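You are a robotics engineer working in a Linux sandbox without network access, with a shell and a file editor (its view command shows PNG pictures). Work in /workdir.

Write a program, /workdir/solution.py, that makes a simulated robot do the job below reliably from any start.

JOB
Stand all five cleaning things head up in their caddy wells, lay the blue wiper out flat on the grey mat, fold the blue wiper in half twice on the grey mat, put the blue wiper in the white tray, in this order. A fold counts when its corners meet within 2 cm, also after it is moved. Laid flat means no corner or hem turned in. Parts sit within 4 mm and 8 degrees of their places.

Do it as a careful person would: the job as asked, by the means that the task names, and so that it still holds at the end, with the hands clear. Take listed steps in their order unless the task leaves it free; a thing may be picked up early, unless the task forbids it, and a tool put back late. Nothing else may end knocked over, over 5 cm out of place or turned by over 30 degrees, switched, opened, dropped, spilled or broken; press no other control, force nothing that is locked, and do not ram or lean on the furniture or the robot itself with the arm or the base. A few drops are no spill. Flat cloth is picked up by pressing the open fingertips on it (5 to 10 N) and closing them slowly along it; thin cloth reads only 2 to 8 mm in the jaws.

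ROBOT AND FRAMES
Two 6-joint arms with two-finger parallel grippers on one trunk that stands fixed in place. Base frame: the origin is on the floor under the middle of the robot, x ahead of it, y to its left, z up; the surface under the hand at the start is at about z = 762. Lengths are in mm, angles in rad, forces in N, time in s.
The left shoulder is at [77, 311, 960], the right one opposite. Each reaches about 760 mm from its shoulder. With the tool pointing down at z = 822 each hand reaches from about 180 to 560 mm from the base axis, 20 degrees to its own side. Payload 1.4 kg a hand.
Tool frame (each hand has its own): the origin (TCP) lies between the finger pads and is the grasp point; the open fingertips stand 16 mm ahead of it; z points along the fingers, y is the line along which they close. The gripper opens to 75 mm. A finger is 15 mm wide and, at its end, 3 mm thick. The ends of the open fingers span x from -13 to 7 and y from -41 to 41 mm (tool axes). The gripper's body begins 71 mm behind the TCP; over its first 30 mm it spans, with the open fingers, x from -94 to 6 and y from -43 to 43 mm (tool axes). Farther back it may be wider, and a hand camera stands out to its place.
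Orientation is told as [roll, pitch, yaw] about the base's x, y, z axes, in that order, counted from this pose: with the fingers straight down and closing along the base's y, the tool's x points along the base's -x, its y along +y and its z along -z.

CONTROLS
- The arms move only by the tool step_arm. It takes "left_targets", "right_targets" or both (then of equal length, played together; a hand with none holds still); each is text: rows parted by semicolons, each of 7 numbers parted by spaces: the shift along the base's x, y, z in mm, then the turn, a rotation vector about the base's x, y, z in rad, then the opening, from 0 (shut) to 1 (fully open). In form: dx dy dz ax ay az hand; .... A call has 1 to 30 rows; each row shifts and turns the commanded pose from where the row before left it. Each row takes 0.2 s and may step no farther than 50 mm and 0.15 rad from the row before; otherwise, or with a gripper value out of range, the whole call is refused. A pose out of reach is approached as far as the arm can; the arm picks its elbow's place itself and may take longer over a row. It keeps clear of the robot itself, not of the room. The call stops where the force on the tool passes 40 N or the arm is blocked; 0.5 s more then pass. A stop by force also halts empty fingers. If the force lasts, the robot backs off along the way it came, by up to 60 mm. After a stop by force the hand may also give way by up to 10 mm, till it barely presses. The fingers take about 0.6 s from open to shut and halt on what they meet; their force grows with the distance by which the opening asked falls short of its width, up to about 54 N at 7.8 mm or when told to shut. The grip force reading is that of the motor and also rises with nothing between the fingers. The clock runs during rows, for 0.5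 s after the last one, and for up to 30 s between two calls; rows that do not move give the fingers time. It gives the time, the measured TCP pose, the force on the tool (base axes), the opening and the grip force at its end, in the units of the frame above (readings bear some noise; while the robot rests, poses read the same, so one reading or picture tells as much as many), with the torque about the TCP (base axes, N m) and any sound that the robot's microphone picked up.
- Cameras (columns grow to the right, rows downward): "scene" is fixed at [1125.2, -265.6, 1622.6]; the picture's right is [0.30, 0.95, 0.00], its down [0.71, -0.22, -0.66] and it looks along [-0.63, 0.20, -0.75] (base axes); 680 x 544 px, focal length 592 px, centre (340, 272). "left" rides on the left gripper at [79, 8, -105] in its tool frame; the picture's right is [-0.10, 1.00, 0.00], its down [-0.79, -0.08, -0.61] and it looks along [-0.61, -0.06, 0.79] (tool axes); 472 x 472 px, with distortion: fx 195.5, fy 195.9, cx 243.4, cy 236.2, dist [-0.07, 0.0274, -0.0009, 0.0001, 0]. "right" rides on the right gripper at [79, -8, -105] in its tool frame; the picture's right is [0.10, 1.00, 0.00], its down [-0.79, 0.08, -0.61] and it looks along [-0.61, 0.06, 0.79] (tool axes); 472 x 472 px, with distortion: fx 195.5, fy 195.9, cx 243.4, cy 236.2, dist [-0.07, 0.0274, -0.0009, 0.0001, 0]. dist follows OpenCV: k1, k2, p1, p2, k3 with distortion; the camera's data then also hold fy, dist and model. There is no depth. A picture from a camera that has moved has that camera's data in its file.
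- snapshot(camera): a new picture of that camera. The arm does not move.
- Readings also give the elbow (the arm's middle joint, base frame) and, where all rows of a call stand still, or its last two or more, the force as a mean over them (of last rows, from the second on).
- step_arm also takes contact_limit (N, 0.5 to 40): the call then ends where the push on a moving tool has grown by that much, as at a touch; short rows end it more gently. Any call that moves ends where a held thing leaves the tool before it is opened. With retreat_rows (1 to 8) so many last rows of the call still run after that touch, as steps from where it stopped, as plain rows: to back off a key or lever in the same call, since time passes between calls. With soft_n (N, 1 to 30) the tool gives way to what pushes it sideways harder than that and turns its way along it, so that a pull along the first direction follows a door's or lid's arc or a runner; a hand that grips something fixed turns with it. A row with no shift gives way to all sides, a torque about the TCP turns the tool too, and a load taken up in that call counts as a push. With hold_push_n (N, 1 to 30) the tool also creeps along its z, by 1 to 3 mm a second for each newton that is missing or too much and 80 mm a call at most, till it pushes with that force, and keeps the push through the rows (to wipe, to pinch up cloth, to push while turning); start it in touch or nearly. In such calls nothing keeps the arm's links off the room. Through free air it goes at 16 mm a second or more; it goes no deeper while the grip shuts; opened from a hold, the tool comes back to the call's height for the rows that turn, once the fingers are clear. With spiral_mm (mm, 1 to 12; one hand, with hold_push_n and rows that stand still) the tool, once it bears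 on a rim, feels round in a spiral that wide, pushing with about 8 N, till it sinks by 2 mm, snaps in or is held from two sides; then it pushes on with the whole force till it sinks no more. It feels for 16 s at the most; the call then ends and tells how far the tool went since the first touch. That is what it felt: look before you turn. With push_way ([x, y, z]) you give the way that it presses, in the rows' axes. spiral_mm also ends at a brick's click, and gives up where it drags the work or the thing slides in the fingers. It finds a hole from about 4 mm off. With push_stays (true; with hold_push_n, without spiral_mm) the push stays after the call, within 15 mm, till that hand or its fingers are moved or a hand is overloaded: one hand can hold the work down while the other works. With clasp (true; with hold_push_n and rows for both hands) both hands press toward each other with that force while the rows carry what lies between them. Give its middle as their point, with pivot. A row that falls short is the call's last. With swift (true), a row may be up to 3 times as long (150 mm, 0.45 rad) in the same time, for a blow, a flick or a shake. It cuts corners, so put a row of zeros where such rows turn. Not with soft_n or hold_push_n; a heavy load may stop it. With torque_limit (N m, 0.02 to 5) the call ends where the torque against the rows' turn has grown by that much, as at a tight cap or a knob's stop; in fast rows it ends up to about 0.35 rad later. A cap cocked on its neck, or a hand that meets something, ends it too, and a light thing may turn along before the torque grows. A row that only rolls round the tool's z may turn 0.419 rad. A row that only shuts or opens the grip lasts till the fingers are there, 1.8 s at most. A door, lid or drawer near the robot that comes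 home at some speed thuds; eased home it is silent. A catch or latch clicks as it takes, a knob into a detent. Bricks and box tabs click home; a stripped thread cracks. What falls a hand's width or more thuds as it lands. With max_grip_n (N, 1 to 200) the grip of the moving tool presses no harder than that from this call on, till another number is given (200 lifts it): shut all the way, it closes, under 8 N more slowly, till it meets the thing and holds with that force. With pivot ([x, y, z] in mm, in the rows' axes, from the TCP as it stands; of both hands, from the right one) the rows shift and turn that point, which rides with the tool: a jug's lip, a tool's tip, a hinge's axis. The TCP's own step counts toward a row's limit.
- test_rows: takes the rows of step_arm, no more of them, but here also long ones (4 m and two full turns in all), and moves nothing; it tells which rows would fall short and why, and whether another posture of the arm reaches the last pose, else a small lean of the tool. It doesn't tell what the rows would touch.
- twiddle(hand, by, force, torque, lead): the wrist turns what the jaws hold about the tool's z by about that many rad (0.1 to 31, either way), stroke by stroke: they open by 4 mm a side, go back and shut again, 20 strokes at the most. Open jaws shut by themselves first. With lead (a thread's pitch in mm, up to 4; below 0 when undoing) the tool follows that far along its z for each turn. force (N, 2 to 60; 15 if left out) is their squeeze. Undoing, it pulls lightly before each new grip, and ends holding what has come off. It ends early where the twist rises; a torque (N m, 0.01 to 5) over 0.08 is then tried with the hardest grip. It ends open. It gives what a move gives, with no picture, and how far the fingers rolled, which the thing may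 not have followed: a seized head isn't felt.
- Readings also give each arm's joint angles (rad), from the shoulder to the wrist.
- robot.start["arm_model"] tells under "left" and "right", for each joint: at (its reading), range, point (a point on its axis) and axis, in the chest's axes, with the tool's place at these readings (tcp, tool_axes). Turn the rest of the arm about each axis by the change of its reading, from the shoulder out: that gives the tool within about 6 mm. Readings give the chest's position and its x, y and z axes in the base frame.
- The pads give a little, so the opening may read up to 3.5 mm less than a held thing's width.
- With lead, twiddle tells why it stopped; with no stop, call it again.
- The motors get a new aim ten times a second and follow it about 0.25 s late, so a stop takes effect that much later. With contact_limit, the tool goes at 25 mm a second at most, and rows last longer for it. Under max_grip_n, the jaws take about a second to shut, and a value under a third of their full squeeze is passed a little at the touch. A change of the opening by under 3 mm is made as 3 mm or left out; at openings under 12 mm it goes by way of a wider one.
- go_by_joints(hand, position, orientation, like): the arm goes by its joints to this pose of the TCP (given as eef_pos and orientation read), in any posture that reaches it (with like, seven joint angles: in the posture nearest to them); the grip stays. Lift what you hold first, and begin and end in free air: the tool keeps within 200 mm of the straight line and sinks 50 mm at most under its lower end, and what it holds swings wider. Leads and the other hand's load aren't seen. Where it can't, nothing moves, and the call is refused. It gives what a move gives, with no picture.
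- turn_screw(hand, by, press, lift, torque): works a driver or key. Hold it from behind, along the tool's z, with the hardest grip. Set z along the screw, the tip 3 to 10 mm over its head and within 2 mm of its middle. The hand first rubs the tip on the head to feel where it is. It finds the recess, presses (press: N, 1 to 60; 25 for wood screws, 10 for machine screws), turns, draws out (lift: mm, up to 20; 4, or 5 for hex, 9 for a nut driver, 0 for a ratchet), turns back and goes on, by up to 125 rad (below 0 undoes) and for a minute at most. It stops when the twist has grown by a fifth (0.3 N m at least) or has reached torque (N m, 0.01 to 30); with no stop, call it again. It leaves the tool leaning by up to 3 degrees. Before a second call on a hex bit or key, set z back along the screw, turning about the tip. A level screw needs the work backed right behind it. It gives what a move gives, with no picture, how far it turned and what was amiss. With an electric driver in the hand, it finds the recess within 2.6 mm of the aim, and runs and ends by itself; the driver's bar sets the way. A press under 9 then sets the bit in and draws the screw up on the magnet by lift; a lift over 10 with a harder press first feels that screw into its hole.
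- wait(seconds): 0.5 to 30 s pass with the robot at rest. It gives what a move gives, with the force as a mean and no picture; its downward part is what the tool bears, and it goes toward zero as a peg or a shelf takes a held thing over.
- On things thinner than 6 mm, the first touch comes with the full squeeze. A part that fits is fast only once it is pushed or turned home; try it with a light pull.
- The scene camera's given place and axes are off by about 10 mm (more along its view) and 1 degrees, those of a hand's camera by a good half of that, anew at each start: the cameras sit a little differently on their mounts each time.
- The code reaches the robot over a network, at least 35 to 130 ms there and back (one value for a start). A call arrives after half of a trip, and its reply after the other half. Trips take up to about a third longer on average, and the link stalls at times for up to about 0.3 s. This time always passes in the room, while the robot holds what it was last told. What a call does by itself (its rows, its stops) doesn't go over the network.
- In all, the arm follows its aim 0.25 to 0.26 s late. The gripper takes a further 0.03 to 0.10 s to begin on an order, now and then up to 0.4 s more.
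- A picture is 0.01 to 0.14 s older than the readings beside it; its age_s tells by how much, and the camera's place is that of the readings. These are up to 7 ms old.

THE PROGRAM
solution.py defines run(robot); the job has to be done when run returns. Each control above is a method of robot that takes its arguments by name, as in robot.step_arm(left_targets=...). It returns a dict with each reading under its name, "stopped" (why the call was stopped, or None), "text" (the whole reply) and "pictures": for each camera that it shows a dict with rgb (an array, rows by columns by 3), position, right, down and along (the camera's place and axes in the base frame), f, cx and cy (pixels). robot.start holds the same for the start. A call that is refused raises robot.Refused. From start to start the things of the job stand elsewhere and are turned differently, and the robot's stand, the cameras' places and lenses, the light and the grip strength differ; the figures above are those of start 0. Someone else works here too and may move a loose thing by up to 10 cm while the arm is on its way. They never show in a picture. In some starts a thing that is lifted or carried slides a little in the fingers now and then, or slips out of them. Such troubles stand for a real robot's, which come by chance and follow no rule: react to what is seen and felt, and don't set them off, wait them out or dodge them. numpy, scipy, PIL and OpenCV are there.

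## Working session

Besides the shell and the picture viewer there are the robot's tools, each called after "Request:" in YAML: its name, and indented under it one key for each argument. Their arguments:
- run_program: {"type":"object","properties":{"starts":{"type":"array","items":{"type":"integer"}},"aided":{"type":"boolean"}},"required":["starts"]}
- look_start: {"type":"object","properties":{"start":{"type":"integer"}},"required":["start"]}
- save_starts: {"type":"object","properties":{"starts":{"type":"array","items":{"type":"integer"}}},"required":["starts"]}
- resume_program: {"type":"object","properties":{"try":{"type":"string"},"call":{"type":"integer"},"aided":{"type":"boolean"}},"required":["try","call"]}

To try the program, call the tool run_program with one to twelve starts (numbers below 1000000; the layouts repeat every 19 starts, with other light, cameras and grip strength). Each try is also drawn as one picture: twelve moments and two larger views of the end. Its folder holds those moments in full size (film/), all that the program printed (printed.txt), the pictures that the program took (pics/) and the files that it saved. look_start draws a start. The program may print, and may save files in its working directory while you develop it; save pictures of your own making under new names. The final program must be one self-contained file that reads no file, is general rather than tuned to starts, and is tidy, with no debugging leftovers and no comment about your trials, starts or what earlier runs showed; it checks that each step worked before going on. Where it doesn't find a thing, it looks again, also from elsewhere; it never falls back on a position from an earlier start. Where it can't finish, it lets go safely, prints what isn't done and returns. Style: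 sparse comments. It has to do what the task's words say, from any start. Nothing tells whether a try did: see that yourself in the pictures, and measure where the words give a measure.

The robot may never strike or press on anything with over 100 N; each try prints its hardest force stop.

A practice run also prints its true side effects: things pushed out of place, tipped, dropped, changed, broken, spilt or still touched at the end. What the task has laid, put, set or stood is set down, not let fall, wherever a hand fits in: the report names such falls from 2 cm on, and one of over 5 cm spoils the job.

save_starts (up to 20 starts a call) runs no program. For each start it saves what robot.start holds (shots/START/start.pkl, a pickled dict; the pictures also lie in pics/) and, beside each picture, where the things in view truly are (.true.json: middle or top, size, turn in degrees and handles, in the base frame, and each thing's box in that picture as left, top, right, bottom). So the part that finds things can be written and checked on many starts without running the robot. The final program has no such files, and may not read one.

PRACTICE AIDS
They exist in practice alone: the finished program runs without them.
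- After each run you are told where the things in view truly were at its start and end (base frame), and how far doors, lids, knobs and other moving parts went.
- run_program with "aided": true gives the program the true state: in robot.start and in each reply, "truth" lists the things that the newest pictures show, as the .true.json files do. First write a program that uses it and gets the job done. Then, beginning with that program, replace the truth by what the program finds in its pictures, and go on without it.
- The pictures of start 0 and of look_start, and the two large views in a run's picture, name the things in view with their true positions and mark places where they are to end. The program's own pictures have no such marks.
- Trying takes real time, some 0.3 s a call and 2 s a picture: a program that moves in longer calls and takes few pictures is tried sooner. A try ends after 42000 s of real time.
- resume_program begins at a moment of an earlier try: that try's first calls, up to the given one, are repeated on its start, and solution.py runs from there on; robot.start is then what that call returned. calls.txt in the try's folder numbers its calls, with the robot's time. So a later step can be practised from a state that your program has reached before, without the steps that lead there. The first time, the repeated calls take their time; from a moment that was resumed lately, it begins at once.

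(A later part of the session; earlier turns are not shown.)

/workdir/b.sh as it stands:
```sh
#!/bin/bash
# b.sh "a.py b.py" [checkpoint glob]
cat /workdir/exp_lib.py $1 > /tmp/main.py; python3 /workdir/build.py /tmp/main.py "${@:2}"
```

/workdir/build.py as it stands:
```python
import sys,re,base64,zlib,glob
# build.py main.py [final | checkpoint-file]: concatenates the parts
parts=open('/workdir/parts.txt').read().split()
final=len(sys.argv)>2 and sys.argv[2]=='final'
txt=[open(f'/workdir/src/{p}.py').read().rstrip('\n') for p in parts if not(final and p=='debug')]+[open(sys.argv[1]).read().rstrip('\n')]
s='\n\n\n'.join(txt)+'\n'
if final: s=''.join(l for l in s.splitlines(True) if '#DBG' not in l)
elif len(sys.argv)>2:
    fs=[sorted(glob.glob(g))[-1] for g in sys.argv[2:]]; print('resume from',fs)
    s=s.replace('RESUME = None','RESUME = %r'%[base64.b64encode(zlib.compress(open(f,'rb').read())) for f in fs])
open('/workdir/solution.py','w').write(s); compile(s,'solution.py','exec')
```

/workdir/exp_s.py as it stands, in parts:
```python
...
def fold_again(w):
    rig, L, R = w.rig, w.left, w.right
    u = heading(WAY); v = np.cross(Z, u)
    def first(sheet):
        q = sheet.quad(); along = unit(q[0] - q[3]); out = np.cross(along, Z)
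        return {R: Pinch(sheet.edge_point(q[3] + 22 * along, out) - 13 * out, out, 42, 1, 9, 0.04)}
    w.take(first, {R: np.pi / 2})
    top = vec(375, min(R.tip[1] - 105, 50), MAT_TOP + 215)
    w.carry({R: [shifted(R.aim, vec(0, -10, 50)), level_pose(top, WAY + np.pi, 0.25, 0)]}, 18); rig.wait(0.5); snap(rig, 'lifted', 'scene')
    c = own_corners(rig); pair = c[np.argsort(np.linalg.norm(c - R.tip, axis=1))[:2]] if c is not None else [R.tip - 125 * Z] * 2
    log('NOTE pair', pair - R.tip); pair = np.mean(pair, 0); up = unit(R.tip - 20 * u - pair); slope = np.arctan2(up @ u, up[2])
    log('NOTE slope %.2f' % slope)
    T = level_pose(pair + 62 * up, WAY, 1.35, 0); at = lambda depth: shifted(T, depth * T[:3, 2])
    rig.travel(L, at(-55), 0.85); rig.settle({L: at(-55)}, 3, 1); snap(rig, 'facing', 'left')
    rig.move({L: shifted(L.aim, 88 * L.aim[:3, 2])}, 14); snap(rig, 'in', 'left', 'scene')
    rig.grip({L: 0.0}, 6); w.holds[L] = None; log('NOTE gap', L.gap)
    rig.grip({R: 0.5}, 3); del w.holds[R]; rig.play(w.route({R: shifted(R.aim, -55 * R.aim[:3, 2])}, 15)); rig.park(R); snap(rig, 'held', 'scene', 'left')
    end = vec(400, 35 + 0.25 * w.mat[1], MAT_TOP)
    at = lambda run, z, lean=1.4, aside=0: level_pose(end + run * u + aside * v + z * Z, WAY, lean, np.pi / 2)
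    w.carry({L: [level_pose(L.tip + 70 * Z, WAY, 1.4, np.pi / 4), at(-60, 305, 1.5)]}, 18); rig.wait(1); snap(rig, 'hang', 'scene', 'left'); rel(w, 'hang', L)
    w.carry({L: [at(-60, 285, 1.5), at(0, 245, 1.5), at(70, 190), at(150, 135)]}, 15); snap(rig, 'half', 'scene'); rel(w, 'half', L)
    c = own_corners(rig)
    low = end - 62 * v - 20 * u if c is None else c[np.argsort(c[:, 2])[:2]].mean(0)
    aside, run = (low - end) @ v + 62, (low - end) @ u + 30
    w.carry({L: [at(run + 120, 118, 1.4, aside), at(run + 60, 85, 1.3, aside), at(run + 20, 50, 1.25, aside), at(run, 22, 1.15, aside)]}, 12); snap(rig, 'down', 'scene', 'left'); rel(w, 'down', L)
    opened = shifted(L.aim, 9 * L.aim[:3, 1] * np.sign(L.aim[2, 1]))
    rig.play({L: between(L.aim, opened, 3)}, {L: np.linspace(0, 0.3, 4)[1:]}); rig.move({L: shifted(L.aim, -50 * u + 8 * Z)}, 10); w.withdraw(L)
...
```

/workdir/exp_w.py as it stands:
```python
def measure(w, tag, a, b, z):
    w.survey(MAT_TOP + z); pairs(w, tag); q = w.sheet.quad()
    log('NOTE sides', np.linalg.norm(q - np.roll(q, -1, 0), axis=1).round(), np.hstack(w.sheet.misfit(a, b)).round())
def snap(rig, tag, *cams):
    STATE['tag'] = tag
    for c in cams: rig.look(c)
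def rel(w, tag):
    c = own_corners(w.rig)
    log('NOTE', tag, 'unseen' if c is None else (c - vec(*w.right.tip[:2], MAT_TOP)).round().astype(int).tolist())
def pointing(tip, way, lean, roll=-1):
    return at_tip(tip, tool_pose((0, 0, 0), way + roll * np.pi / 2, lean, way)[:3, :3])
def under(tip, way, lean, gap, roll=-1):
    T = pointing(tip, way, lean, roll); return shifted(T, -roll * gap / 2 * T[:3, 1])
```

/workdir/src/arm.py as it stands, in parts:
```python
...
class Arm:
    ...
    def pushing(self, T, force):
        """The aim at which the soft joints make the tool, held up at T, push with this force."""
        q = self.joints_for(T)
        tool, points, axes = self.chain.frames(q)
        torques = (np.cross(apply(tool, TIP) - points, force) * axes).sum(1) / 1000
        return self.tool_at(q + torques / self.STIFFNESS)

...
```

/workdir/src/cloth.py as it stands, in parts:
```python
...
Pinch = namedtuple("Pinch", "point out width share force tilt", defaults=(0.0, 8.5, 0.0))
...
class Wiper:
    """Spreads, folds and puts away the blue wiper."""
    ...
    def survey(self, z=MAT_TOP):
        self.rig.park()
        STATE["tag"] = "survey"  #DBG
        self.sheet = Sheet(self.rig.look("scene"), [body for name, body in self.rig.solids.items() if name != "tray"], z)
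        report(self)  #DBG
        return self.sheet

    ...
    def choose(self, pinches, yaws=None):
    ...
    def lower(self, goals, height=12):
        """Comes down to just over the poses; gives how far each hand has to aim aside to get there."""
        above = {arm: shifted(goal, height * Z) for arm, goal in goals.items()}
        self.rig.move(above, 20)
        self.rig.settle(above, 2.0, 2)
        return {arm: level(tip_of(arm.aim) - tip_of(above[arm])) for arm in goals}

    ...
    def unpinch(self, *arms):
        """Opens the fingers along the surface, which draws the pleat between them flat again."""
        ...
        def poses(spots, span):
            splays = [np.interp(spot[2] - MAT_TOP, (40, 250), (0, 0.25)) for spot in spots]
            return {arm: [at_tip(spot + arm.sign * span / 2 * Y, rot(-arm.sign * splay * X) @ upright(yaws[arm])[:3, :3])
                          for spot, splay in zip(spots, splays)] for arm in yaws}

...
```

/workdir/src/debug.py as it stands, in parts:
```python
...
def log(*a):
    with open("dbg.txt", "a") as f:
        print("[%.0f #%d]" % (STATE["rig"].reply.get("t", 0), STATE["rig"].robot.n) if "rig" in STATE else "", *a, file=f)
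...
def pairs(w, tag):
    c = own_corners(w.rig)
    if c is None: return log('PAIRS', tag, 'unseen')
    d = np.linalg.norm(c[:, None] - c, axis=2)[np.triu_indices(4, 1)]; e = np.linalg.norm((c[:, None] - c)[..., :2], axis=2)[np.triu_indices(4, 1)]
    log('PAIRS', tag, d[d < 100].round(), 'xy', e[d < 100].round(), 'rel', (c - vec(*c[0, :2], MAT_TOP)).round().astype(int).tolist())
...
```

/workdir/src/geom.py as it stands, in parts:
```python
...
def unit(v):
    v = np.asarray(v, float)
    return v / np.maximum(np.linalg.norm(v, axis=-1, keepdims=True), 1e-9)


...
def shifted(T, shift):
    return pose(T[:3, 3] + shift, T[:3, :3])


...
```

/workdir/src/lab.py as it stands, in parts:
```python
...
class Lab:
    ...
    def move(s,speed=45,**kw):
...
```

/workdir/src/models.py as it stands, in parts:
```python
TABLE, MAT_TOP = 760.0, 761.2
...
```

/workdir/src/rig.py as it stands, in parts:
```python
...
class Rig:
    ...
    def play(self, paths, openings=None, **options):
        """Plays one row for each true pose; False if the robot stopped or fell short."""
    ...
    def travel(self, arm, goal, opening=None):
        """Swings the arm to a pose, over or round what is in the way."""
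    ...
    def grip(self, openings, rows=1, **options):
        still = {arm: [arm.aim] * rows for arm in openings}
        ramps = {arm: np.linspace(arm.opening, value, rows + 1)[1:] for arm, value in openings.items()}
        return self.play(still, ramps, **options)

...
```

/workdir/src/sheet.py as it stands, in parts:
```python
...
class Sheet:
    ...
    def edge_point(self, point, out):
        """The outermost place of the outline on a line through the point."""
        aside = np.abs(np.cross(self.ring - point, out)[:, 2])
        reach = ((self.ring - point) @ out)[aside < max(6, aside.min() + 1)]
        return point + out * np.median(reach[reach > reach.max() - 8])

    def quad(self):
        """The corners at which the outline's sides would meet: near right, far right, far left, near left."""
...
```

```bash
cd /workdir && sed -n 1,290p src/cloth.py
```

```text
SIDE = 294.0
# The fingertips close along `out`; with a share of 1 only the finger on that side travels.
Pinch = namedtuple("Pinch", "point out width share force tilt", defaults=(0.0, 8.5, 0.0))


def upright(yaw):
    return tool_pose((0, 0, 0), yaw)


def yaw_of(T):
    return bearing(level(T[:3, 1])) - np.pi / 2


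class Wiper:
    """Spreads, folds and puts away the blue wiper."""

    def __init__(self, rig):
        self.rig, self.left, self.right = rig, rig.left, rig.right
        self.mat = rig.mat.pose[:3, 3]
        self.sideways = {arm: -arm.sign * np.pi / 2 for arm in (self.right, self.left)}
        self.sheet, self.holds, self.doubled = None, {}, False
        self.random, self.doubt = np.random.default_rng(0), 0

    def survey(self, z=MAT_TOP):
        self.rig.park()
        STATE["tag"] = "survey"  #DBG
        self.sheet = Sheet(self.rig.look("scene"), [body for name, body in self.rig.solids.items() if name != "tray"], z)
        report(self)  #DBG
        return self.sheet

    def stances(self, arm, pinch, facing):
        """Ways for this hand to make the pinch, best first: cost and the poses above, at and after it."""
        found = []
        yaws = bearing(pinch.out) + vec(-1, 1) * np.pi / 2
        for yaw in yaws if facing is None else yaws[np.cos(yaws - facing) > 0]:
            for lean in (0, 0.1, -0.1, 0.2, -0.2, 0.3, -0.3, 0.4, -0.4, 0.5, 0.6, 0.7):
                T = at_tip(pinch.point, rot(pinch.tilt * np.cross(Z, pinch.out)) @ tool_pose((0, 0, 0), yaw, lean, yaw)[:3, :3])
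                poses = np.array([shifted(T, 65 * Z), T, shifted(T, -pinch.out * pinch.share * pinch.width / 2)])
                if arm.reaches(poses, 0.08).all() and arm.reaches(arm.pushing(T, -pinch.force * Z), 0) and room(arm.balls(poses, pinch.width), self.rig.solids.values()).min() > 8:
                    found.append((abs(lean) + 0.1 * abs(arm.joints_for(T)[5]), poses))
        return sorted(found, key=lambda stance: stance[0])

    def choose(self, pinches, yaws=None):
        options = [[(cost, arm, poses) for cost, poses in self.stances(arm, pinch, (yaws or {}).get(arm))] for arm, pinch in pinches.items()]
        holding = [arm.balls([arm.aim]) for arm in self.holds if arm not in pinches]
        for choice in sorted(itertools.product(*options), key=lambda choice: sum(option[0] for option in choice)):
            balls = [arm.balls(poses, 45) for _, arm, poses in choice] + holding
            if len(balls) == 1 or apart(*balls).min() > 22:
                return {arm: poses for _, arm, poses in choice}
        return None

    def approach(self, aim, arms, yaws):
        """Brings the hands over the places that aim(sheet) names, and corrects these by a look from there."""
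        rig, wanted = self.rig, lambda: {arm: pinch for arm, pinch in aim(self.sheet).items() if arm in arms}
        for arm in rig.arms.values():
            if arm not in arms and arm not in self.holds:
                rig.park(arm)
        pinches = wanted()
        poses = self.choose(pinches, yaws)
        for _ in range(3):
            if not poses:
                raise Trouble("the hands can't get at the blue wiper")
            for arm, pinch in pinches.items():
                rig.travel(arm, poses[arm][0], pinch.width / 75)
            STATE["tag"] = "hover"  #DBG
            for arm, pinch in pinches.items():
                self.sheet.refine(rig.learn(arm), pinch.point)
            planned, pinches = pinches, wanted()
            log("refined", [pinches[arm].point - planned[arm].point for arm in pinches])  #DBG
            poses = self.choose(pinches, {arm: yaw_of(poses[arm][1]) for arm in poses})
            if poses and all(norm(pinches[arm].point - planned[arm].point) < 25 for arm in pinches):
                return pinches, poses
        raise Trouble("the blue wiper isn't where it was seen")

    def take(self, aim, yaws=None):
        arms = list(aim(self.sheet))
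        for harder in range(3):
            pinches, poses = self.approach(aim, arms, yaws)
            self.pinch({arm: pinch._replace(force=pinch.force + harder) for arm, pinch in pinches.items()}, poses)
            arms = [arm for arm in arms if arm.gap < 0.5]
            if not arms:
                return
            for arm in arms:
                del self.holds[arm]
        raise Trouble("the fingers don't get hold of the blue wiper")

    def lower(self, goals, height=12):
        """Comes down to just over the poses; gives how far each hand has to aim aside to get there."""
        above = {arm: shifted(goal, height * Z) for arm, goal in goals.items()}
        self.rig.move(above, 20)
        self.rig.settle(above, 2.0, 2)
        return {arm: level(tip_of(arm.aim) - tip_of(above[arm])) for arm in goals}

    def pinch(self, pinches, poses):
        rig, lags = self.rig, self.lower({arm: poses[arm][1] for arm in poses})
        pushes = {arm: [shifted(arm.pushing(T, -pinch.force * Z), lags[arm]) for T in [poses[arm][1], *between(*poses[arm][1:], 7)]]
                  for arm, pinch in pinches.items()}
        self.holds.update({arm: (pinches[arm], poses[arm][2]) for arm in poses})
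        rig.move({arm: [shifted(poses[arm][1], lags[arm]), pushes[arm][0]] for arm in poses}, 8)
        STATE["tag"] = "pressed"; [(rig.look(arm.side), log("pressed", arm.side, arm.tip - pinches[arm].point, arm.force)) for arm in poses]  #DBG
        for rows in (7, 2, 2):
            closing = {arm: np.linspace(arm.opening, 0, rows + 1)[1:] for arm in poses}
            if rig.play({arm: path[-rows:] for arm, path in pushes.items()}, closing):
                break
        rig.grip({arm: 0.0 for arm in poses})
        rig.move({arm: shifted(poses[arm][2], 25 * Z) for arm in poses}, 12)
        STATE["tag"] = "lifted"; [(rig.look(arm.side), log("lifted", arm.side, "GAP", arm.gap)) for arm in poses]  #DBG

    def check_holds(self):
        if any(arm.gap < 0.5 for arm in self.holds):
            raise Trouble("the fingers don't hold the blue wiper")

    def route(self, goals, speed=20, square=False, starts=None):
        return {arm: leaned(arm, path, square) for arm, path in self.rig.plan(goals, speed, starts).items()}

    def carry(self, goals, speed=20, square=False):
        paths = self.route(goals, speed, square)
        if not self.rig.allows(paths, -4):
            raise Trouble("there is no room to carry the blue wiper")
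        for _ in range(3):
            finished = self.rig.play(paths)
            self.check_holds()
            if finished:
                return
            if max(norm(arm.force) for arm in paths) > 25:
                break
            done = sum(np.linalg.norm(tip_of(path) - arm.tip, axis=1) for arm, path in paths.items()).argmin()
            paths = {arm: path[done:] for arm, path in paths.items()}
        raise Trouble("the arms were stopped with the blue wiper")

    def first_allowed(self, options, square=False, margin=10):
        """The first of these lists of poses that the arms can follow."""
        for goals in options:
            if self.rig.allows(self.route(goals, 45, square, {arm: poses[0] for arm, poses in goals.items()}), margin):
                return goals
        raise Trouble("there is no room to lay the blue wiper down")

    def unpinch(self, *arms):
        """Opens the fingers along the surface, which draws the pleat between them flat again."""
        rig, paths, openings = self.rig, {}, {}
        for arm in arms or self.holds:
            pinch, taken = self.holds[arm]
            out = unit(level(arm.aim[:3, :3] @ taken[:3, :3].T @ pinch.out))
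            down = shifted(arm.aim, (pinch.point[2] - tip_of(arm.aim)[2]) * Z)
            paths[arm] = [arm.pushing(shifted(down, out * pinch.share * pinch.width * k / 16), -4 * Z) for k in (0, 0, *range(9))]
            openings[arm] = np.r_[0, 0, np.linspace(0, pinch.width / 75, 9)]
        rig.play(paths, openings)
        STATE["tag"] = "opened"; [rig.look(arm.side) for arm in paths]  #DBG
        self.withdraw(*paths)

    def withdraw(self, *arms):
        openings = {arm: np.maximum(arm.opening, (0, 0, 0.3, 0.6)) for arm in arms}
        self.rig.play({arm: leaned(arm, between(arm.aim, shifted(arm.aim, 60 * Z), 4)) for arm in arms}, openings)
        for arm in arms:
            del self.holds[arm]

    def let_go(self):
        """Leaves the wiper to one hand, which lays it down over the mat."""
        rig, arms = self.rig, sorted(self.holds, key=lambda arm: (arm.gap > 0.5, -arm.sign))
        for arm in arms:
            if arm is arms[-1] and arm.gap > 0.5 and arm.tip[2] > MAT_TOP + 40:
                spots = (vec(0, -30, max(arm.tip[2] - MAT_TOP, 200)), vec(-20, 60, 60), vec(-30, 130, 12))
                rig.play(self.route({arm: [at_tip(self.place() + spot * vec(1, arm.sign, 1), upright(0)) for spot in spots]}, 25))
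            rig.grip({arm: 0.5}, 3)
            rig.play(self.route({arm: shifted(arm.aim, vec(0, 30 * arm.sign, 50))}, 15))
            del self.holds[arm]
            rig.park(arm)

    def tighten(self, square, slack=14):
        """Moves the hands apart until the cloth between them is taut; gives their distance."""
        for _ in range(14):
            way = unit(level(self.left.tip - self.right.tip))
            self.carry({arm: shifted(arm.aim, way * arm.sign * 8) for arm in self.holds}, square=square)
            span = norm(self.left.tip - self.right.tip)
            if norm(tip_of(self.left.aim) - tip_of(self.right.aim)) - span > slack:
                break
        log("span %.0f" % span, self.left.force, self.right.force)  #DBG
        return span

    @staticmethod
    def along_edge(sheet, corner, turn):
        """A pinch on the edge, a little way counter-clockwise from a corner."""
        along = unit(sheet.ring[(corner.index + 45) % len(sheet.ring)] - corner.point)
        inward = np.cross(Z, along)
        return Pinch(sheet.edge_point(corner.point + 75 * along, -inward) + (16 + 18 * abs(turn)) * inward, rot(turn * Z) @ -along, 54)

    def hang_up(self, top):
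        """Lifts the wiper high with the right hand, by its edge, so that no corner is crushed."""
        arm = self.right
        tips = sorted(self.sheet.corners, key=lambda corner: 25 * corner.angle - corner.point[1] + self.random.normal(0, self.doubt))
        for tip, turn in itertools.product(tips, (0, -0.2, 0.2, -0.4, 0.4, -0.6, -0.8)):
            # The broad sides of the fingers face away from the heap, or they would clamp its folds.
            yaws = {arm: bearing(np.cross(Z, self.along_edge(self.sheet, tip, turn).out))}
            if all(self.choose({arm: self.along_edge(self.sheet, tip, turn + more)}, yaws) for more in (-0.12, 0.12)):
                break
        judge(self, "drag%.1f" % turn, tip.point)  #DBG
        self.take(lambda sheet: {arm: self.along_edge(sheet, sheet.corner_near(tip.point), turn)}, yaws)
        halfway = at_tip((arm.tip + top) / 2 + 80 * Z, upright(wrap(yaw_of(arm.aim)) / 2))
        self.carry({arm: [shifted(arm.aim, 100 * Z), halfway, at_tip(top, upright(-0.5))]}, 30)

    def hanging(self, view, centre):
        """The hanging wiper's picture, cast on an upright plane through this point; and that plane's level axis."""
        across = unit(np.cross(centre - view.eye, Z))
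        heights, runs = np.arange(MAT_TOP + 40, self.right.tip[2] - 90, 2.0), np.arange(-130, 131, 2.0)
        grid = level(centre) + heights[:, None, None] * Z + runs[:, None] * across
        labels, count = ndimage.label(view.evidence(grid, "wiper")[0] > 0.5)
        if not count:
            raise Trouble("the hanging wiper isn't in sight")
        return grid[labels == 1 + np.bincount(labels.ravel())[1:].argmax()], across

    def lowest(self, views, guess):
        """Where the views' rays through the wiper's lowest point meet, and by how much they miss."""
        rays = []
        for view in views:
            points = self.hanging(view, guess)[0]
            rays.append(unit(points[points[:, 2] < points[:, 2].min() + 5].mean(0) - view.eye))
        asides = [np.eye(3) - np.outer(ray, ray) for ray in rays]
        tip = np.linalg.solve(sum(asides) + 0.003 * np.eye(3), sum(aside @ view.eye for aside, view in zip(asides, views)) + 0.003 * guess)
        return tip, max(norm(aside @ (tip - view.eye)) for aside, view in zip(asides, views))

    def section(self, views, point):
        """The middle, the length and the heading of the wiper's level section near this point."""
        axes, ends = [], []
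        for view in views:
            points, across = self.hanging(view, point)
            runs = (points[np.abs(points[:, 2] - point[2]) < 4] - point) @ across
            if not len(runs):
                raise Trouble("the hanging wiper isn't in sight")
            axes.append(across[:2])
            ends.append((runs.min(), runs.max()))
        middle = np.linalg.lstsq(np.r_[axes, 0.2 * np.eye(2)], np.r_[np.mean(ends, 1), 0, 0], rcond=None)[0]
        widths = np.ptp(ends, axis=1)
        chords = [(length, way) for length in range(50, 101, 10) for way in np.arange(-2.7, 0.4, 0.1)]
        length, way = min(chords, key=lambda chord: norm(np.hypot(chord[0] * (axes @ heading(chord[1])[:2]), 22) - widths) + abs(chord[0] - 75) / 5)
        log("NOTE section", widths.round(), middle.round(), length, round(way, 1))  #DBG
        return point + vec(*middle, 0), length, way

    def catch(self):
        """Takes the hanging wiper in the left hand, by its edge just above the lowest corner."""
        rig, arm, views, tip = self.rig, self.left, [], self.right.tip - 300 * Z
        facing = lambda point, way, back: at_tip(point - back * heading(way), tool_pose((0, 0, 0), way, 1.4, way)[:3, :3])
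        STATE["tag"] = "air"  #DBG
        for way in (-1.7, -0.5, -1.1):
            rig.travel(arm, facing(tip + 60 * Z, way, 125), 1.0)
            rig.wait(0.5)
            views.append(rig.look(arm.side))
            tip, miss = self.lowest(views, tip)
        rig.look("scene"); log("NOTE tip", (tip - self.right.tip).round(), "miss %.0f" % miss, (own_corners(rig) - tip).round().astype(int).tolist())  #DBG
        middle, length, way = self.section(views, tip + 48 * Z)
        edge = middle - (length / 2 - 20) * heading(way)
        way = np.clip(way, -1.7, -0.6)
        rig.travel(arm, facing(edge, way, 70))
        rig.settle({arm: facing(edge, way, 70)}, 3, 1)
        rig.move({arm: shifted(arm.aim, 70 * heading(way))}, 14)
        rig.look(arm.side)  #DBG
        rig.grip({arm: 0.0}, 6)
        rig.look(arm.side); log("NOTE caught", arm.gap, (own_corners(rig) - arm.tip).round().astype(int).tolist() if rig.look("scene") else "")  #DBG
        if arm.gap > 0.5:
            self.holds[arm] = None
        return arm in self.holds

    def lay(self, way, yaws, square, aside=(0, 0)):
        """Hangs the wiper taut between the hands and draws it down on the mat, going ahead (1) or back (-1)."""
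        def poses(spots, span):
            splays = [np.interp(spot[2] - MAT_TOP, (40, 250), (0, 0.25)) for spot in spots]
            return {arm: [at_tip(spot + arm.sign * span / 2 * Y, rot(-arm.sign * splay * X) @ upright(yaws[arm])[:3, :3])
                          for spot, splay in zip(spots, splays)] for arm in yaws}

        span, middle = norm(self.left.tip - self.right.tip), vec(400, self.mat[1] - 15, MAT_TOP)
        rises = (poses([middle + vec(dx, 0, z), middle + 320 * Z], span) for z in (200, 120) for dx in (0, 50, -50))
        rise = self.first_allowed(({arm: [arm.aim, shifted(arm.aim, 50 * Z), *path] for arm, path in rise.items()} for rise in rises), square, 0)
        self.carry(rise, 25, square)
        span = self.tighten(square)
        STATE["tag"] = "hang"; self.rig.look("scene")  #DBG
        shifts = ((0, 0), (15, 0), (-15, 0), (0, -15), (30, 0), (-30, 0), (-15, -25), (15, -25), (0, -50))
        steps = lambda drag: ((SIDE + drag, SIDE + 2), (SIDE + drag - 70, SIDE - 26), (drag - 10, 45), (drag - 45, 20), (0, 6))
        lays = self.first_allowed((poses([self.place(dx, dy) + vec(*aside, 0) + vec(way * (SIDE / 2 - 10 - back), 0, z) for back, z in steps(drag)], span)
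                                   for drag in (100, 80, 60) for dx, dy in shifts), square, 5)
        self.carry(lays, 20, square)
        STATE["tag"] = "down"; self.rig.look("scene")  #DBG

    def place(self, dx=0, dy=0):
        """Where on the mat the wiper is to lie: within easy reach, and away from the caddy."""
        caddy = self.rig.solids["caddy"]
        crowded = caddy.gap(self.mat + np.outer(np.linspace(-150, 150, 7), X) + vec(0, SIDE / 2, 10)).min() < 110
        return self.mat + vec(np.clip(430 - self.mat[0], -15, 15) + dx, (-28 if crowded else np.clip(-self.mat[1], -12, 12)) + dy, 0)

    def pair(self, first, second):
        """Pinches at two points that close along the line between them."""
        right, left = sorted((first, second), key=lambda point: point[1])
```

```bash
cd /workdir && sed -n 290,560p src/cloth.py; ls runs/057_start7; ./b.sh "exp_w.py exp_t.py" runs/057_start7/cp_0159_half.pkl
```

```text
        right, left = sorted((first, second), key=lambda point: point[1])
        share = np.clip((norm(left - right) - 165) / 45, 0, 1)
        return {self.right: Pinch(right, unit(right - left), 45, share), self.left: Pinch(left, unit(left - right), 45, share)}

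    def at_hem(self, sheet, first, second):
        """Pinches on the edge between two corners, which follow each other counter-clockwise."""
        first, second = (sheet.corner_near(point).point for point in (first, second))
        along = unit(second - first)
        edges = [sheet.edge_point(point, np.cross(along, Z)) for point in (first + 31 * along, second - 31 * along)]
        return self.pair(*(edge + 11 * np.cross(Z, along) for edge in edges))

    def hems(self):
        """Pairs of corners that may be the ends of a clean hem, the likeliest first."""
        sheet, found = self.sheet, []
        for a, b in itertools.permutations(sheet.corners, 2):
            along, edge = b.point - a.point, sheet.stretch(a.index, b.index)
            bulge = np.cross(edge - a.point, unit(along))[:, 2]
            if 230 < norm(along) < SIDE + 30 and len(edge) * sheet.CELL < 1.5 * norm(along) and abs(unit(along)[1]) > 0.4:
                cost = (abs(norm(along) - SIDE) / 40 + np.abs(np.r_[bulge[:30], bulge[-30:]]).max() / 15 + np.ptp(bulge) / 70
                        + sum(max(0, abs(corner.angle - 1.55) - 0.15) for corner in (a, b)) * 2 + 0.1 * (along[1] < 0))
                if self.doubled:
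                    # The crease lies nearest, and a true corner has trailed farthest.
                    cost += (sheet.ring[:, 0].max() - max(a.point[0], b.point[0])) / 40 + 0.8 * (along[0] > 30) + 3 * (along[1] < 0)
                found.append((cost, a.point, b.point))
        return sorted(found, key=lambda hem: hem[0])

    def on_mat(self, margin=0):
        return (np.abs(apply(inv(self.rig.mat.pose), self.sheet.ring)[:, :2]) < MAT_HALF - margin).all()

    def nearer_first(self, point):
        return sorted(self.rig.arms.values(), key=lambda arm: -arm.sign * point[1])

    def examine(self, corners):
        """Improves the outline round these corners by a close look at each."""
        rig = self.rig
        for corner in sorted(corners, key=lambda corner: -corner[0]):
            arm = self.nearer_first(corner)[0]
            far = corner[0] > self.sheet.middle[0]
            goals = (leaned(arm, at_tip(corner + vec(-20 if far else 75, 0, z), upright(0)))[0] for z in (60, 100, 140))
            goal = next((goal for goal in goals if room(arm.balls([goal], 75), rig.solids.values()).min() > 12), None)
            if goal is not None:
                if apart(arm.balls([goal], 75), rig.other(arm).balls([rig.other(arm).aim])).min() < 60:
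                    rig.park(rig.other(arm))
                rig.travel(arm, goal, 1.0)
                STATE["tag"] = "examine"  #DBG
                self.sheet.refine(rig.learn(arm), corner, 130)

    def stance(self, pinch, arms):
        return next(((arm, stances[0][1]) for arm in arms if (stances := self.stances(arm, pinch, None))), (None, None))

    def iron(self, corner, out, reach):
        """Pins the cloth with one finger, sweeps a turned-up corner outward with the other and presses it down."""
        rig, width, tilt = self.rig, min(75, reach - 6), 0.15
        pinch = Pinch(corner - (reach - width / 2 - 9) * out, out, width, 1 + 18 / width, 4, -tilt)
        arm, poses = self.stance(pinch, self.nearer_first(corner))
        if not arm:
            return
        _, end, begin = poses
        rig.park(rig.other(arm))
        rig.travel(arm, leaned(arm, shifted(begin, 65 * Z))[0], 0.0)
        STATE["tag"] = "hover"; rig.look(arm.side)  #DBG
        lag = self.lower({arm: begin}, 25)[arm]
        swept = shifted(end, width / 2 * tilt * Z)
        flat = at_tip(tip_of(end), rot((tilt + 0.03) * np.cross(Z, out)) @ end[:3, :3])
        pushes = [arm.pushing(T, -pinch.force * Z) for T in [begin, begin, *between(begin, swept, 8), *between(swept, flat, 3), flat, flat]]
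        path = np.array([shifted(T, lag) for T in [*between(shifted(begin, 25 * Z), begin, 3), *pushes]])
        rig.play({arm: leaned(arm, path, True, 0.02)}, {arm: np.r_[[0] * 4, np.linspace(0, 1, 9), [1] * 5] * width / 75})
        STATE["tag"] = "opened"; rig.look(arm.side); log("ironed", arm.tip - tip_of(flat), arm.force)  #DBG
        rig.play(self.route({arm: shifted(arm.aim, 65 * Z)}, 15))

    def flaws(self):
        """How far the spread wiper is from flat: in size, along its hems, and at each corner as seen from two sides."""
        blunt = self.sheet.misfit(SIDE, SIDE)[2]
        self.examine(self.sheet.quad())
        size, stray, closer = self.sheet.misfit(SIDE, SIDE)
        log("NOTE flaws", round(size), round(stray), blunt.round(), closer.round(), "true", miss_of(self))  #DBG
        return size, stray, np.sort([blunt, closer], 0)

    def across(self, sheet, share):
        """Pinches on the left and right hems, this share of the way from the near corners to the far ones."""
        corners, pinches = sheet.quad(), {}
        for arm, near, far in ((self.right, *corners[:2]), (self.left, *corners[:1:-1])):
            along = unit(far - near)
            out = arm.sign * np.cross(Z, along)
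            pinches[arm] = Pinch(sheet.edge_point(near + share * (far - near), out) - 12 * out, along, 42)
        return pinches

    def abreast(self, yaws, spots, span):
        """Poses with the hands to the left and right of these spots, leaning ahead as they near the mat."""
        tilts = [np.interp(spot[2] - MAT_TOP, (30, 120), (0.7, 0)) for spot in spots]
        return {arm: [at_tip(spot + arm.sign * span / 2 * Y, rot(-tilt * Y) @ tool_pose((0, 0, 0), yaw, 0.3 * (yaws is self.sideways), yaw)[:3, :3])
                      for spot, tilt in zip(spots, tilts)] for arm, yaw in yaws.items()}

    def lay_doubled(self, yaws, drop, slanting):
        """Draws the hanging wiper taut and lays it down doubled along the line between the hands."""
        def lay(drag, end):
            steps = ((drop + drag, drop + 7), (drop + drag - 80, drop - 21), (drag - 35, 40), (drag - 70, 20), (0, 7))
            spots = np.array([end + vec(back, 0, z) for back, z in steps])
            if slanting:
                # A corner hangs beyond each hand: the left one is trailed out sideways, the right one is kept off the mat.
                spots += [(0, 20, 0), (0, 20, 0), (0, 20, 25), (0, -5, 15), (0, -40, 3)]
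            paths = self.abreast(yaws, spots, span)
            paths[self.right] = [shifted(T, slanting * z * Z) for T, z in zip(paths[self.right], (0, 0, 25, 40, 52))]
            return {arm: [*path, shifted(path[-1], vec(0, 45 * arm.sign, 7))] for arm, path in paths.items()}

        span = self.tighten(False) + 5
        STATE["tag"] = "hang"; self.rig.look("scene")  #DBG
        end = vec(max(self.mat[0] - 170, 315), min(self.place()[1], self.mat[1] - np.clip(self.mat[1] / 2, -12, 42)), MAT_TOP)
        shifts = itertools.product((110, 95, 80, 60), (0, 15, 30, 50), (0, 15, -10, 30, -30, 55, -55))
        paths = self.first_allowed((lay(drag, end + vec(dx, dy, 0)) for drag, dx, dy in shifts), False, 4)
        self.carry({arm: path[:-1] for arm, path in paths.items()}, 18)
        STATE["tag"] = "down"; self.rig.look("scene")  #DBG
        if slanting:
            self.rig.grip({self.right: 0.5}, 4)
        self.rig.play(self.route({arm: [arm.aim, path[-1]] for arm, path in paths.items()}, 8), {arm: max(0.2, arm.opening) for arm in paths})
        self.withdraw(*yaws)
        self.doubled = True

    def lay_ridge(self, share):
        self.take(lambda sheet: self.across(sheet, share), self.sideways)
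        middle = level(self.left.tip + self.right.tip) / 2 + (MAT_TOP + share * SIDE + 10) * Z
        self.carry(self.abreast(self.sideways, [middle], norm(self.left.tip - self.right.tip)))
        self.lay_doubled(self.sideways, share * SIDE - 21, False)

    def lay_slanting(self):
        """Doubles the wiper along a line beside its diagonal, which leaves one whole hem bare."""
        rig, left, right = self.rig, self.left, self.right
        top, yaws = vec(440, -150, MAT_TOP + 480), {right: -1.2, left: -np.pi / 2}
        self.hang_up(top)
        for spin in (-0.5, 0.5, -1.3, 1.3):
            self.carry({right: at_tip(top, upright(spin))}, 30)
            if self.catch():
                self.carry(self.abreast(yaws, [vec(440, self.mat[1] / 2 - 20, MAT_TOP + 290)], norm(left.tip - right.tip) - 20))
                return self.lay_doubled(yaws, 243, True)
            rig.play(self.route({left: shifted(left.aim, -110 * left.aim[:3, 2])}))
        raise Trouble("the left hand doesn't catch the blue wiper")

    def fold_over(self):
        """Scoops up both layers at one end of the strip and carries them over to the other end."""
        rig, arm, width = self.rig, self.right, 56

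        def end_of(sheet, side):
            corners = sheet.quad()
            (near, far), out = corners[:1:-1] if side > 0 else corners[:2], side * unit(corners[2:].sum(0) - corners[:2].sum(0))
            return sheet.edge_point(far + 63 * unit(near - far), out), out

        def scoop(sheet, turn):
            edge, out = end_of(sheet, 1)
            return {arm: Pinch(edge - (width / 2 - 8) * rot(turn * Z) @ out, rot(turn * Z) @ out, width, 1, 10, 0.05)}

        def arc(tilt, R):
            (edge, out), (goal, _) = end_of(self.sheet, 1), end_of(self.sheet, -1)
            span, way = norm(goal - edge) - 42, unit(goal - edge)
            steps = ((55, 50, 0), (90, 75, 0.1), (span / 2 + 25, 88, 0.5), (span - 50, 65, 0.9), (span - 20, 48, 1), (span, 30, 1))
            path = [at_tip(edge + run * way + z * Z, rot(share * tilt * np.cross(Z, way)) @ R) for run, z, share in steps]
            opened = shifted(path[-1], 25 * path[-1][:3, 1] * np.sign(path[-1][2, 1]))
            return [*path, opened, shifted(opened, -45 * opened[:3, 2])]

        turn = next((turn for turn in (0, 0.15) if len(self.stances(arm, scoop(self.sheet, turn)[arm], 0.0)) > 1), 0.3)
        self.take(lambda sheet: scoop(sheet, turn), {arm: 0.0})
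        *path, opened, back = self.first_allowed({arm: arc(tilt, self.holds[arm][1][:3, :3])} for tilt in (1.15, 1.0, 0.85, 0.7, 0.5))[arm]
        self.carry({arm: path}, 15)
        STATE["tag"] = "sc down"; rig.look("scene"); rig.look(arm.side); log("NOTE", arm.side[0], "tilt %.2f" % np.arcsin(abs(arm.pose[2, 1])), arm.tip - tip_of(path[-1]))  #DBG
        rig.play({arm: leaned(arm, between(path[-1], opened, 5))}, {arm: np.linspace(0, 50 / 75, 6)[1:]})
        rig.play(self.route({arm: back}, 10))
        self.withdraw(arm)

    def pat(self, point, out):
        """Presses a curled edge outward and down."""
        pinch = Pinch(point, np.cross(Z, out), 0, 0, 9)
        arm, poses = self.stance(pinch, self.nearer_first(point))
        if arm:
            self.rig.travel(arm, leaned(arm, shifted(poses[0], -25 * out))[0], 0.0)
            down = [shifted(poses[1], 28 * Z - 18 * out), shifted(poses[1], 13 * Z - 5 * out), shifted(poses[1], 4 * Z)]
            self.rig.play({arm: self.rig.plan({arm: down}, 10)[arm] + [arm.pushing(poses[1], (0, 0, -pinch.force))] * 7})
            self.rig.play(self.route({arm: poses[0]}, 12))

    def put_away(self):
        """Squeezes the stack of corners, which keeps them together, and trails the packet into the tray."""
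        rig, arm, tray, depth = self.rig, self.right, self.rig.solids["tray"].pose, 30

        def squeeze(sheet):
            corner = sheet.quad()[1]
            out = unit(corner - sheet.middle)
            return {arm: Pinch(corner - depth * out, np.cross(Z, out), 75)}

        out = unit(self.sheet.quad()[1] - self.sheet.middle)
        self.take(squeeze, {arm: bearing(out)})
        start, floor = tip_of(self.holds[arm][1]), vec(*tray[:2, 3], TABLE + 4)
        at = lambda point, way: at_tip(point, upright(bearing(way)))
        rise = [at(start + 70 * Z - 25 * out, out), at(start + 215 * Z - 110 * out, out)]
        ways = sorted((heading(bearing(tray[:3, 0]) + k * np.pi / 4) for k in (1, 3, 5, 7)), key=lambda way: -way @ out)
        steps = ((170, 215), (160, 170), (90, 100), (30, 35), (0, 6))
        near = unit(level(arm.chain.base - floor))
        self.carry(self.first_allowed(({arm: [arm.aim, *rise] + [at(floor + nearer * near + (SIDE / 8 ** 0.5 - depth - back) * way + z * Z, way) for back, z in steps]}
                                       for nearer in (0, 12, 24) for way in ways), False, 0), 18)
        STATE["tag"] = "down"; rig.look("scene"); rig.look(arm.side)  #DBG
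        rig.grip({arm: 0.8}, 4)
        self.withdraw(arm)

    def lay_square(self, limit):
        """Lays the wiper out by its best hem, if there is one that the hands can get at."""
        log("NOTE hems", [round(float(h[0]), 1) for h in self.hems()[:3]])  #DBG
        yaws = {self.right: 0.0, self.left: 0.0}
        for cost, first, second in self.hems():
            if cost < limit and self.choose(self.at_hem(self.sheet, first, second), yaws):
                judge(self, "hem", first, second)  #DBG
                self.take(lambda sheet: self.at_hem(sheet, first, second), yaws)
                self.doubled = False
                self.lay(np.sign(second[1] - first[1]), yaws, True)
                self.unpinch()
                return True
        return False

    def tidy(self):
        """Irons curled corners; tells whether the wiper then lies flat, and whether a corner stays turned in."""
        for last in (False, True):
            size, stray, (least, most) = self.flaws()
            if last or most.max() < 8:
                break
            for corner, blunt in zip(self.sheet.quad(), most):
                if blunt >= 8:
                    self.iron(corner, unit(corner - self.sheet.middle), np.clip(2 * blunt + 15, 52, 81))
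            self.survey()
        turned = least.max() > 8 or most.max() > 15
        return size < 13 and stray < 9 and not turned and self.on_mat(), turned

    def turn_over(self):
        """Brings the underside up, so that what was tucked under can be ironed."""
        self.lay_ridge(0.69)
        self.survey()
        corners = self.sheet.quad()
        self.examine(corners[1:3])
        for k, blunt in zip((1, 2), self.sheet.misfit(SIDE, 0.69 * SIDE)[2][1:3]):
            log("NOTE turned", k, round(blunt))  #DBG
            if blunt > 9:
                out = unit(unit(corners[k] - corners[k - 1]) + unit(corners[k] - corners[k + 1]))
                self.iron(corners[k], out, np.clip(2 * blunt + 15, 52, 81))
        self.survey()
        self.lay_square(6)

    def spread(self):
        lays = 0
        for _ in range(STATE.get("steps", 10)):
            try:
                sheet = self.survey()
                checkpoint(self.rig, "spread", doubled=self.doubled)  #DBG
                flat, turned = self.tidy() if max(sheet.misfit(SIDE, SIDE)[:2]) < 24 else (False, False)
                if flat:
                    return
                lays += 1
                if lays < 6 and turned and self.choose(self.across(self.sheet, 0.69), self.sideways):
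                    self.turn_over()
                elif lays > 4 or sheet.area < (0.4 if self.doubled else 0.75) * SIDE ** 2 or not self.lay_square(2.6):
                    lays = 0
                    self.lay_slanting()
            except Trouble as trouble:
                log("TROUBLE", trouble, why())  #DBG
                self.doubled &= not self.holds
                self.let_go()
            self.doubt = 40
        self.survey()
        raise Trouble("the blue wiper could not be laid flat")
calls.txt
cp_0053_cal.pkl
cp_0054_spread.pkl
cp_0098_spread.pkl
cp_0126_spread.pkl
cp_0134_flat.pkl
cp_0159_half.pkl
cp_0177_quarter.pkl
cp_0184_patted.pkl
dbg.txt
film.png
log.pkl
printed.txt
solution.py
resume from ['runs/057_start7/cp_0159_half.pkl']
```

Request:
resume_program:
  try: "057_start7"
  call: 159
  aided: true

```text
start 7: the program ran to its end; ended at 293 s after 21 calls; force stops 0; side effects: none; picture: runs/064_start7/film.png
truly, at the start (base frame, mm): cleaning caddy middle [527.0, 471.0, 778.0], turned -147.0 degrees; alcohol dispenser middle [405.0, 338.0, 806.0], turned -57.0 degrees; swab tube middle [371.0, 465.0, 803.0], turned -90.0 degrees; flux pen middle [244.0, 432.0, 777.0], turned 0.0 degrees; board brush middle [288.0, 425.0, 776.0], turned -3.0 degrees; cleaning gel bottle middle [229.0, 342.0, 804.0], turned -93.0 degrees; blue wiper middle [313.0, -239.0, 779.0], its own corners [[264.0, -199.0, 761.0], [279.0, -318.0, 770.0], [318.0, -296.0, 789.0], [380.0, -165.0, 761.0]], 27% lying open; grey mat top [405.0, 100.0, 762.0], turned -90.0 degrees; wiper tray top [618.0, -209.0, 764.0], turned -77.0 degrees; white tray middle [618.0, -209.0, 772.0], turned -77.0 degrees
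truly, at the end (base frame, mm): cleaning caddy middle [527.0, 471.0, 778.0], turned -147.0 degrees; alcohol dispenser middle [405.0, 338.0, 806.0], turned -57.0 degrees; swab tube middle [371.0, 465.0, 803.0], turned -90.0 degrees; flux pen middle [244.0, 432.0, 777.0], turned 0.0 degrees; board brush middle [288.0, 425.0, 776.0], turned -3.0 degrees; cleaning gel bottle middle [229.0, 342.0, 804.0], turned -93.0 degrees; blue wiper middle [372.0, 28.0, 764.0], its own corners [[442.0, 173.0, 765.0], [442.0, 169.0, 765.0], [445.0, -114.0, 763.0], [441.0, -115.0, 761.0]], 51% lying open; grey mat top [405.0, 100.0, 762.0], turned -90.0 degrees; wiper tray top [618.0, -209.0, 764.0], turned -77.0 degrees; white tray middle [618.0, -209.0, 772.0], turned -77.0 degrees; bench wiper middle [849.0, 251.0, 763.0], its own corners [[1036.0, 106.0, 763.0], [993.0, 427.0, 765.0], [673.0, 391.0, 763.0], [715.0, 70.0, 764.0]], 100% lying open
```

```bash
cd /workdir && cat lv.sh sp.py; ./lv.sh 161
```

```text
#!/bin/bash
# lv.sh first [ncols size half]: log and pictures of the newest run
d=$(ls -d runs/* | tail -1); grep -v "SURVEY\|register\|refined\|pressed" $d/dbg.txt | tail -${LINES_:-30} | cut -c1-170; rm -f v/a.png; python3 sp.py ${d#runs/} $1 ${LAST:-9999} ${2:-5} ${3:-280} ${4:-110}
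exec(open('dev.py').read())
# sp.py run first last ncols [size] [half]: all pictures of a stretch of calls, hand pictures upright
D=load_run('runs/'+sys.argv[1]); ims=[]; S=int(sys.argv[5]) if len(sys.argv)>5 else 260; H=int(sys.argv[6]) if len(sys.argv)>6 else 75
for e in D['log']:
    if not int(sys.argv[2])<=e['n']<=int(sys.argv[3]) or (os.environ.get('TAGS') and not (e['tag'] or '').startswith(tuple(os.environ['TAGS'].split(',')))): continue
    v=view_of(e)
    if e['cam']=='scene':
        w=next((x for x in e['truth'] if x['name']=='blue wiper'),None)
        if not w: continue
        c=v.project(fixed_of(D,np.array(w['centre']))).astype(int); h=int(np.clip(np.abs(v.project(fixed_of(D,np.array(w['own_corners'])))-c).max()+14,55,150))
    else: c=v.project(tip_of(e['tools'][e['cam']])).astype(int)-[0,H//3]; h=H if e['tag']!='hang' else 150
    c=np.clip(c,h,[v.width-h,v.height-h]); im=cv2.resize(np.clip(v.image[c[1]-h:c[1]+h,c[0]-h:c[0]+h]*1.15,0,255).astype(np.uint8),(S,S),interpolation=cv2.INTER_CUBIC)
    if e['cam']!='scene': im=np.ascontiguousarray(im[::-1,::-1])
    text(im,f"{e['n']} {e['cam'][0]} {e['tag']}"); ims.append(im)
save('a',grid(ims,int(sys.argv[4])))
[261 #160] PAIRS half [4. 7.] xy [4. 6.] rel [[0, 0, 3], [1, -4, 3], [9, -288, 3], [3, -290, 0]]
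[274 #168] NOTE dragged [-32.   -2.4   0.3] [5.  2.2 7.3]
[287 #178] lifted right GAP 0.0
[293 #180] TROUBLE the fingers don't hold the blue wiper r reach 0.50 0/29 j2 beam 150 room 60 tray apart 326
```

View /workdir/v/a.png

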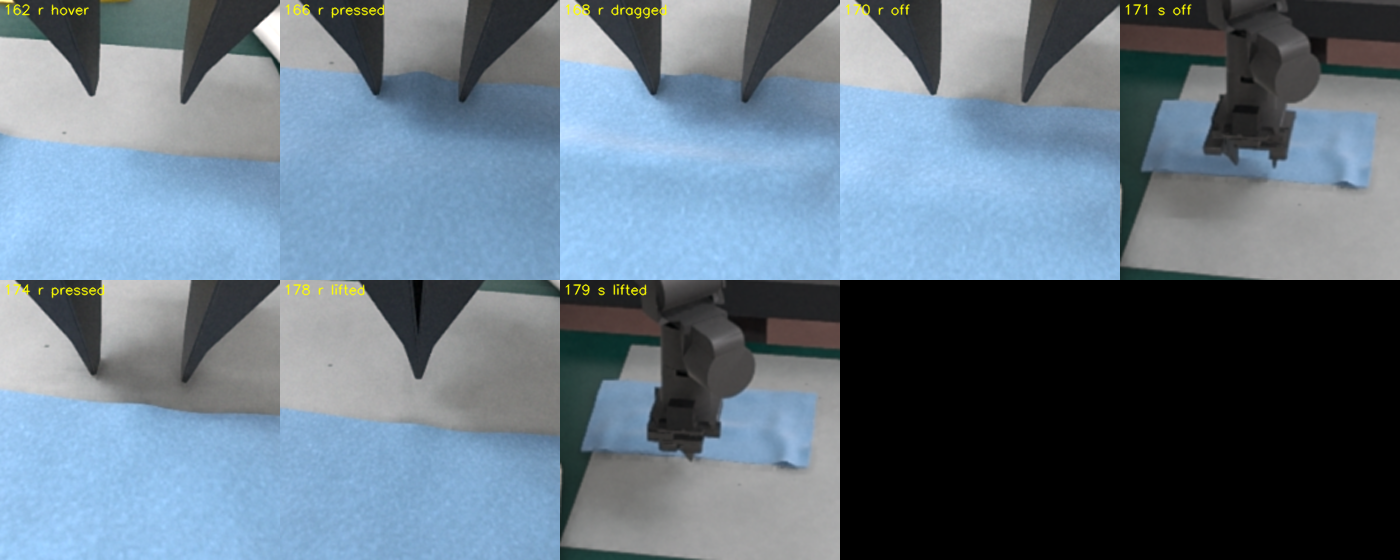

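```bash
cd /workdir
cat > exp_u.py <<'E'
def midline(sheet):
    q = sheet.quad(); near, far = (q[0] + q[3]) / 2, (q[1] + q[2]) / 2; way = unit(far - near)
    return sheet.edge_point(near, -way), sheet.edge_point(far, way), way
def main(rig):
    w = Wiper(rig); R = w.right; w.survey(MAT_TOP + 2); pairs(w, 'half')
    near, far, way = midline(w.sheet)
    for width, force, depth in ((75, 9, 10), (75, 16, 10), (56, 16, 10)):
        pinch = Pinch(far - depth * way, np.cross(Z, way), width, 0, force); poses = w.choose({R: pinch}, {R: 0.0})
        rig.travel(R, poses[R][0], width / 75)
        lag = w.lower({R: poses[R][1]})[R]; push = shifted(R.pushing(poses[R][1], -force * Z), lag)
        rig.move({R: [shifted(poses[R][1], lag), push]}, 8); log('NOTE', width, force, R.tip - pinch.point, R.force)
        rig.play({R: [push] * 6}, {R: np.linspace(width, width - 30, 7)[1:] / 75}); snap(rig, 'half%d' % force, 'scene')
        rig.play({R: [push] * 8}, {R: np.linspace(width - 30, 0, 9)[1:] / 75}); rig.grip({R: 0.0})
        rig.move({R: shifted(poses[R][1], 20 * Z)}, 12); snap(rig, 'lifted', 'scene', 'right'); log('NOTE gap', R.gap); rel(w, 'lifted')
        w.holds[R] = (pinch, poses[R][2]); w.unpinch(); snap(rig, 'after', 'scene')
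    w.survey(MAT_TOP + 2); pairs(w, 'end')
E
./b.sh "exp_w.py exp_u.py" runs/057_start7/cp_0159_half.pkl
```

```text
resume from ['runs/057_start7/cp_0159_half.pkl']
```

Request:
resume_program:
  try: "057_start7"
  call: 159
  aided: true

```text
start 7: the program ran to its end; ended at 334 s after 45 calls; force stops 1, the hardest at 45 N; side effects: none; picture: runs/065_start7/film.png
truly, at the start (base frame, mm): cleaning caddy middle [527.0, 471.0, 778.0], turned -147.0 degrees; alcohol dispenser middle [405.0, 338.0, 806.0], turned -57.0 degrees; swab tube middle [371.0, 465.0, 803.0], turned -90.0 degrees; flux pen middle [244.0, 432.0, 777.0], turned 0.0 degrees; board brush middle [288.0, 425.0, 776.0], turned -3.0 degrees; cleaning gel bottle middle [229.0, 342.0, 804.0], turned -93.0 degrees; blue wiper middle [313.0, -239.0, 779.0], its own corners [[264.0, -199.0, 761.0], [279.0, -318.0, 770.0], [318.0, -296.0, 789.0], [380.0, -165.0, 761.0]], 27% lying open; grey mat top [405.0, 100.0, 762.0], turned -90.0 degrees; wiper tray top [618.0, -209.0, 764.0], turned -77.0 degrees; white tray middle [618.0, -209.0, 772.0], turned -77.0 degrees
truly, at the end (base frame, mm): cleaning caddy middle [527.0, 471.0, 778.0], turned -147.0 degrees; alcohol dispenser middle [405.0, 338.0, 806.0], turned -57.0 degrees; swab tube middle [371.0, 465.0, 803.0], turned -90.0 degrees; flux pen middle [244.0, 432.0, 777.0], turned 0.0 degrees; board brush middle [288.0, 425.0, 776.0], turned -3.0 degrees; cleaning gel bottle middle [229.0, 342.0, 804.0], turned -93.0 degrees; blue wiper middle [411.0, 21.0, 767.0], its own corners [[499.0, 117.0, 765.0], [495.0, 110.0, 765.0], [495.0, -88.0, 764.0], [492.0, -83.0, 763.0]], 44% lying open; grey mat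 top [405.0, 100.0, 762.0], turned -90.0 degrees; wiper tray top [618.0, -209.0, 764.0], turned -77.0 degrees
```

```bash
cd /workdir && ./lv.sh 161 5 300
```

```text
[261 #160] PAIRS half [4. 7.] xy [4. 6.] rel [[0, 0, 3], [1, -4, 3], [9, -288, 3], [3, -290, 0]]
[270 #163] NOTE 75 9 [-0.5  0.3  2. ] [ 1.3  1.8 10.3]
[278 #170] NOTE gap 2.5
[278 #170] NOTE lifted [[32, 109, 4], [33, 105, 4], [38, -105, 3], [33, -105, 2]]
[299 #177] NOTE 75 16 [-2.  -0.4  0.4] [-0.7 -2.1 15.7]
[308 #184] NOTE gap 3.2
[308 #184] NOTE lifted [[37, 89, 4], [36, 89, 5], [42, -107, 3], [38, -104, 2]]
[309 #185] stopped stopped in row 3 (right hand): the force on the tool passed its limit at 45 N (the readings are from after the stop); the commanded pose is now the mea
[316 #191] NOTE 56 16 [-3.   0.4  0.5] [-2.3 -0.5 15.2]
[324 #198] NOTE gap 2.9
[324 #198] NOTE lifted [[51, 47, 3], [46, 39, 4], [50, -84, 3], [45, -81, 2]]
[333 #204] PAIRS end [8. 6.] xy [8. 6.] rel [[0, 0, 4], [-4, -7, 4], [-2, -205, 3], [-5, -200, 2]]
```

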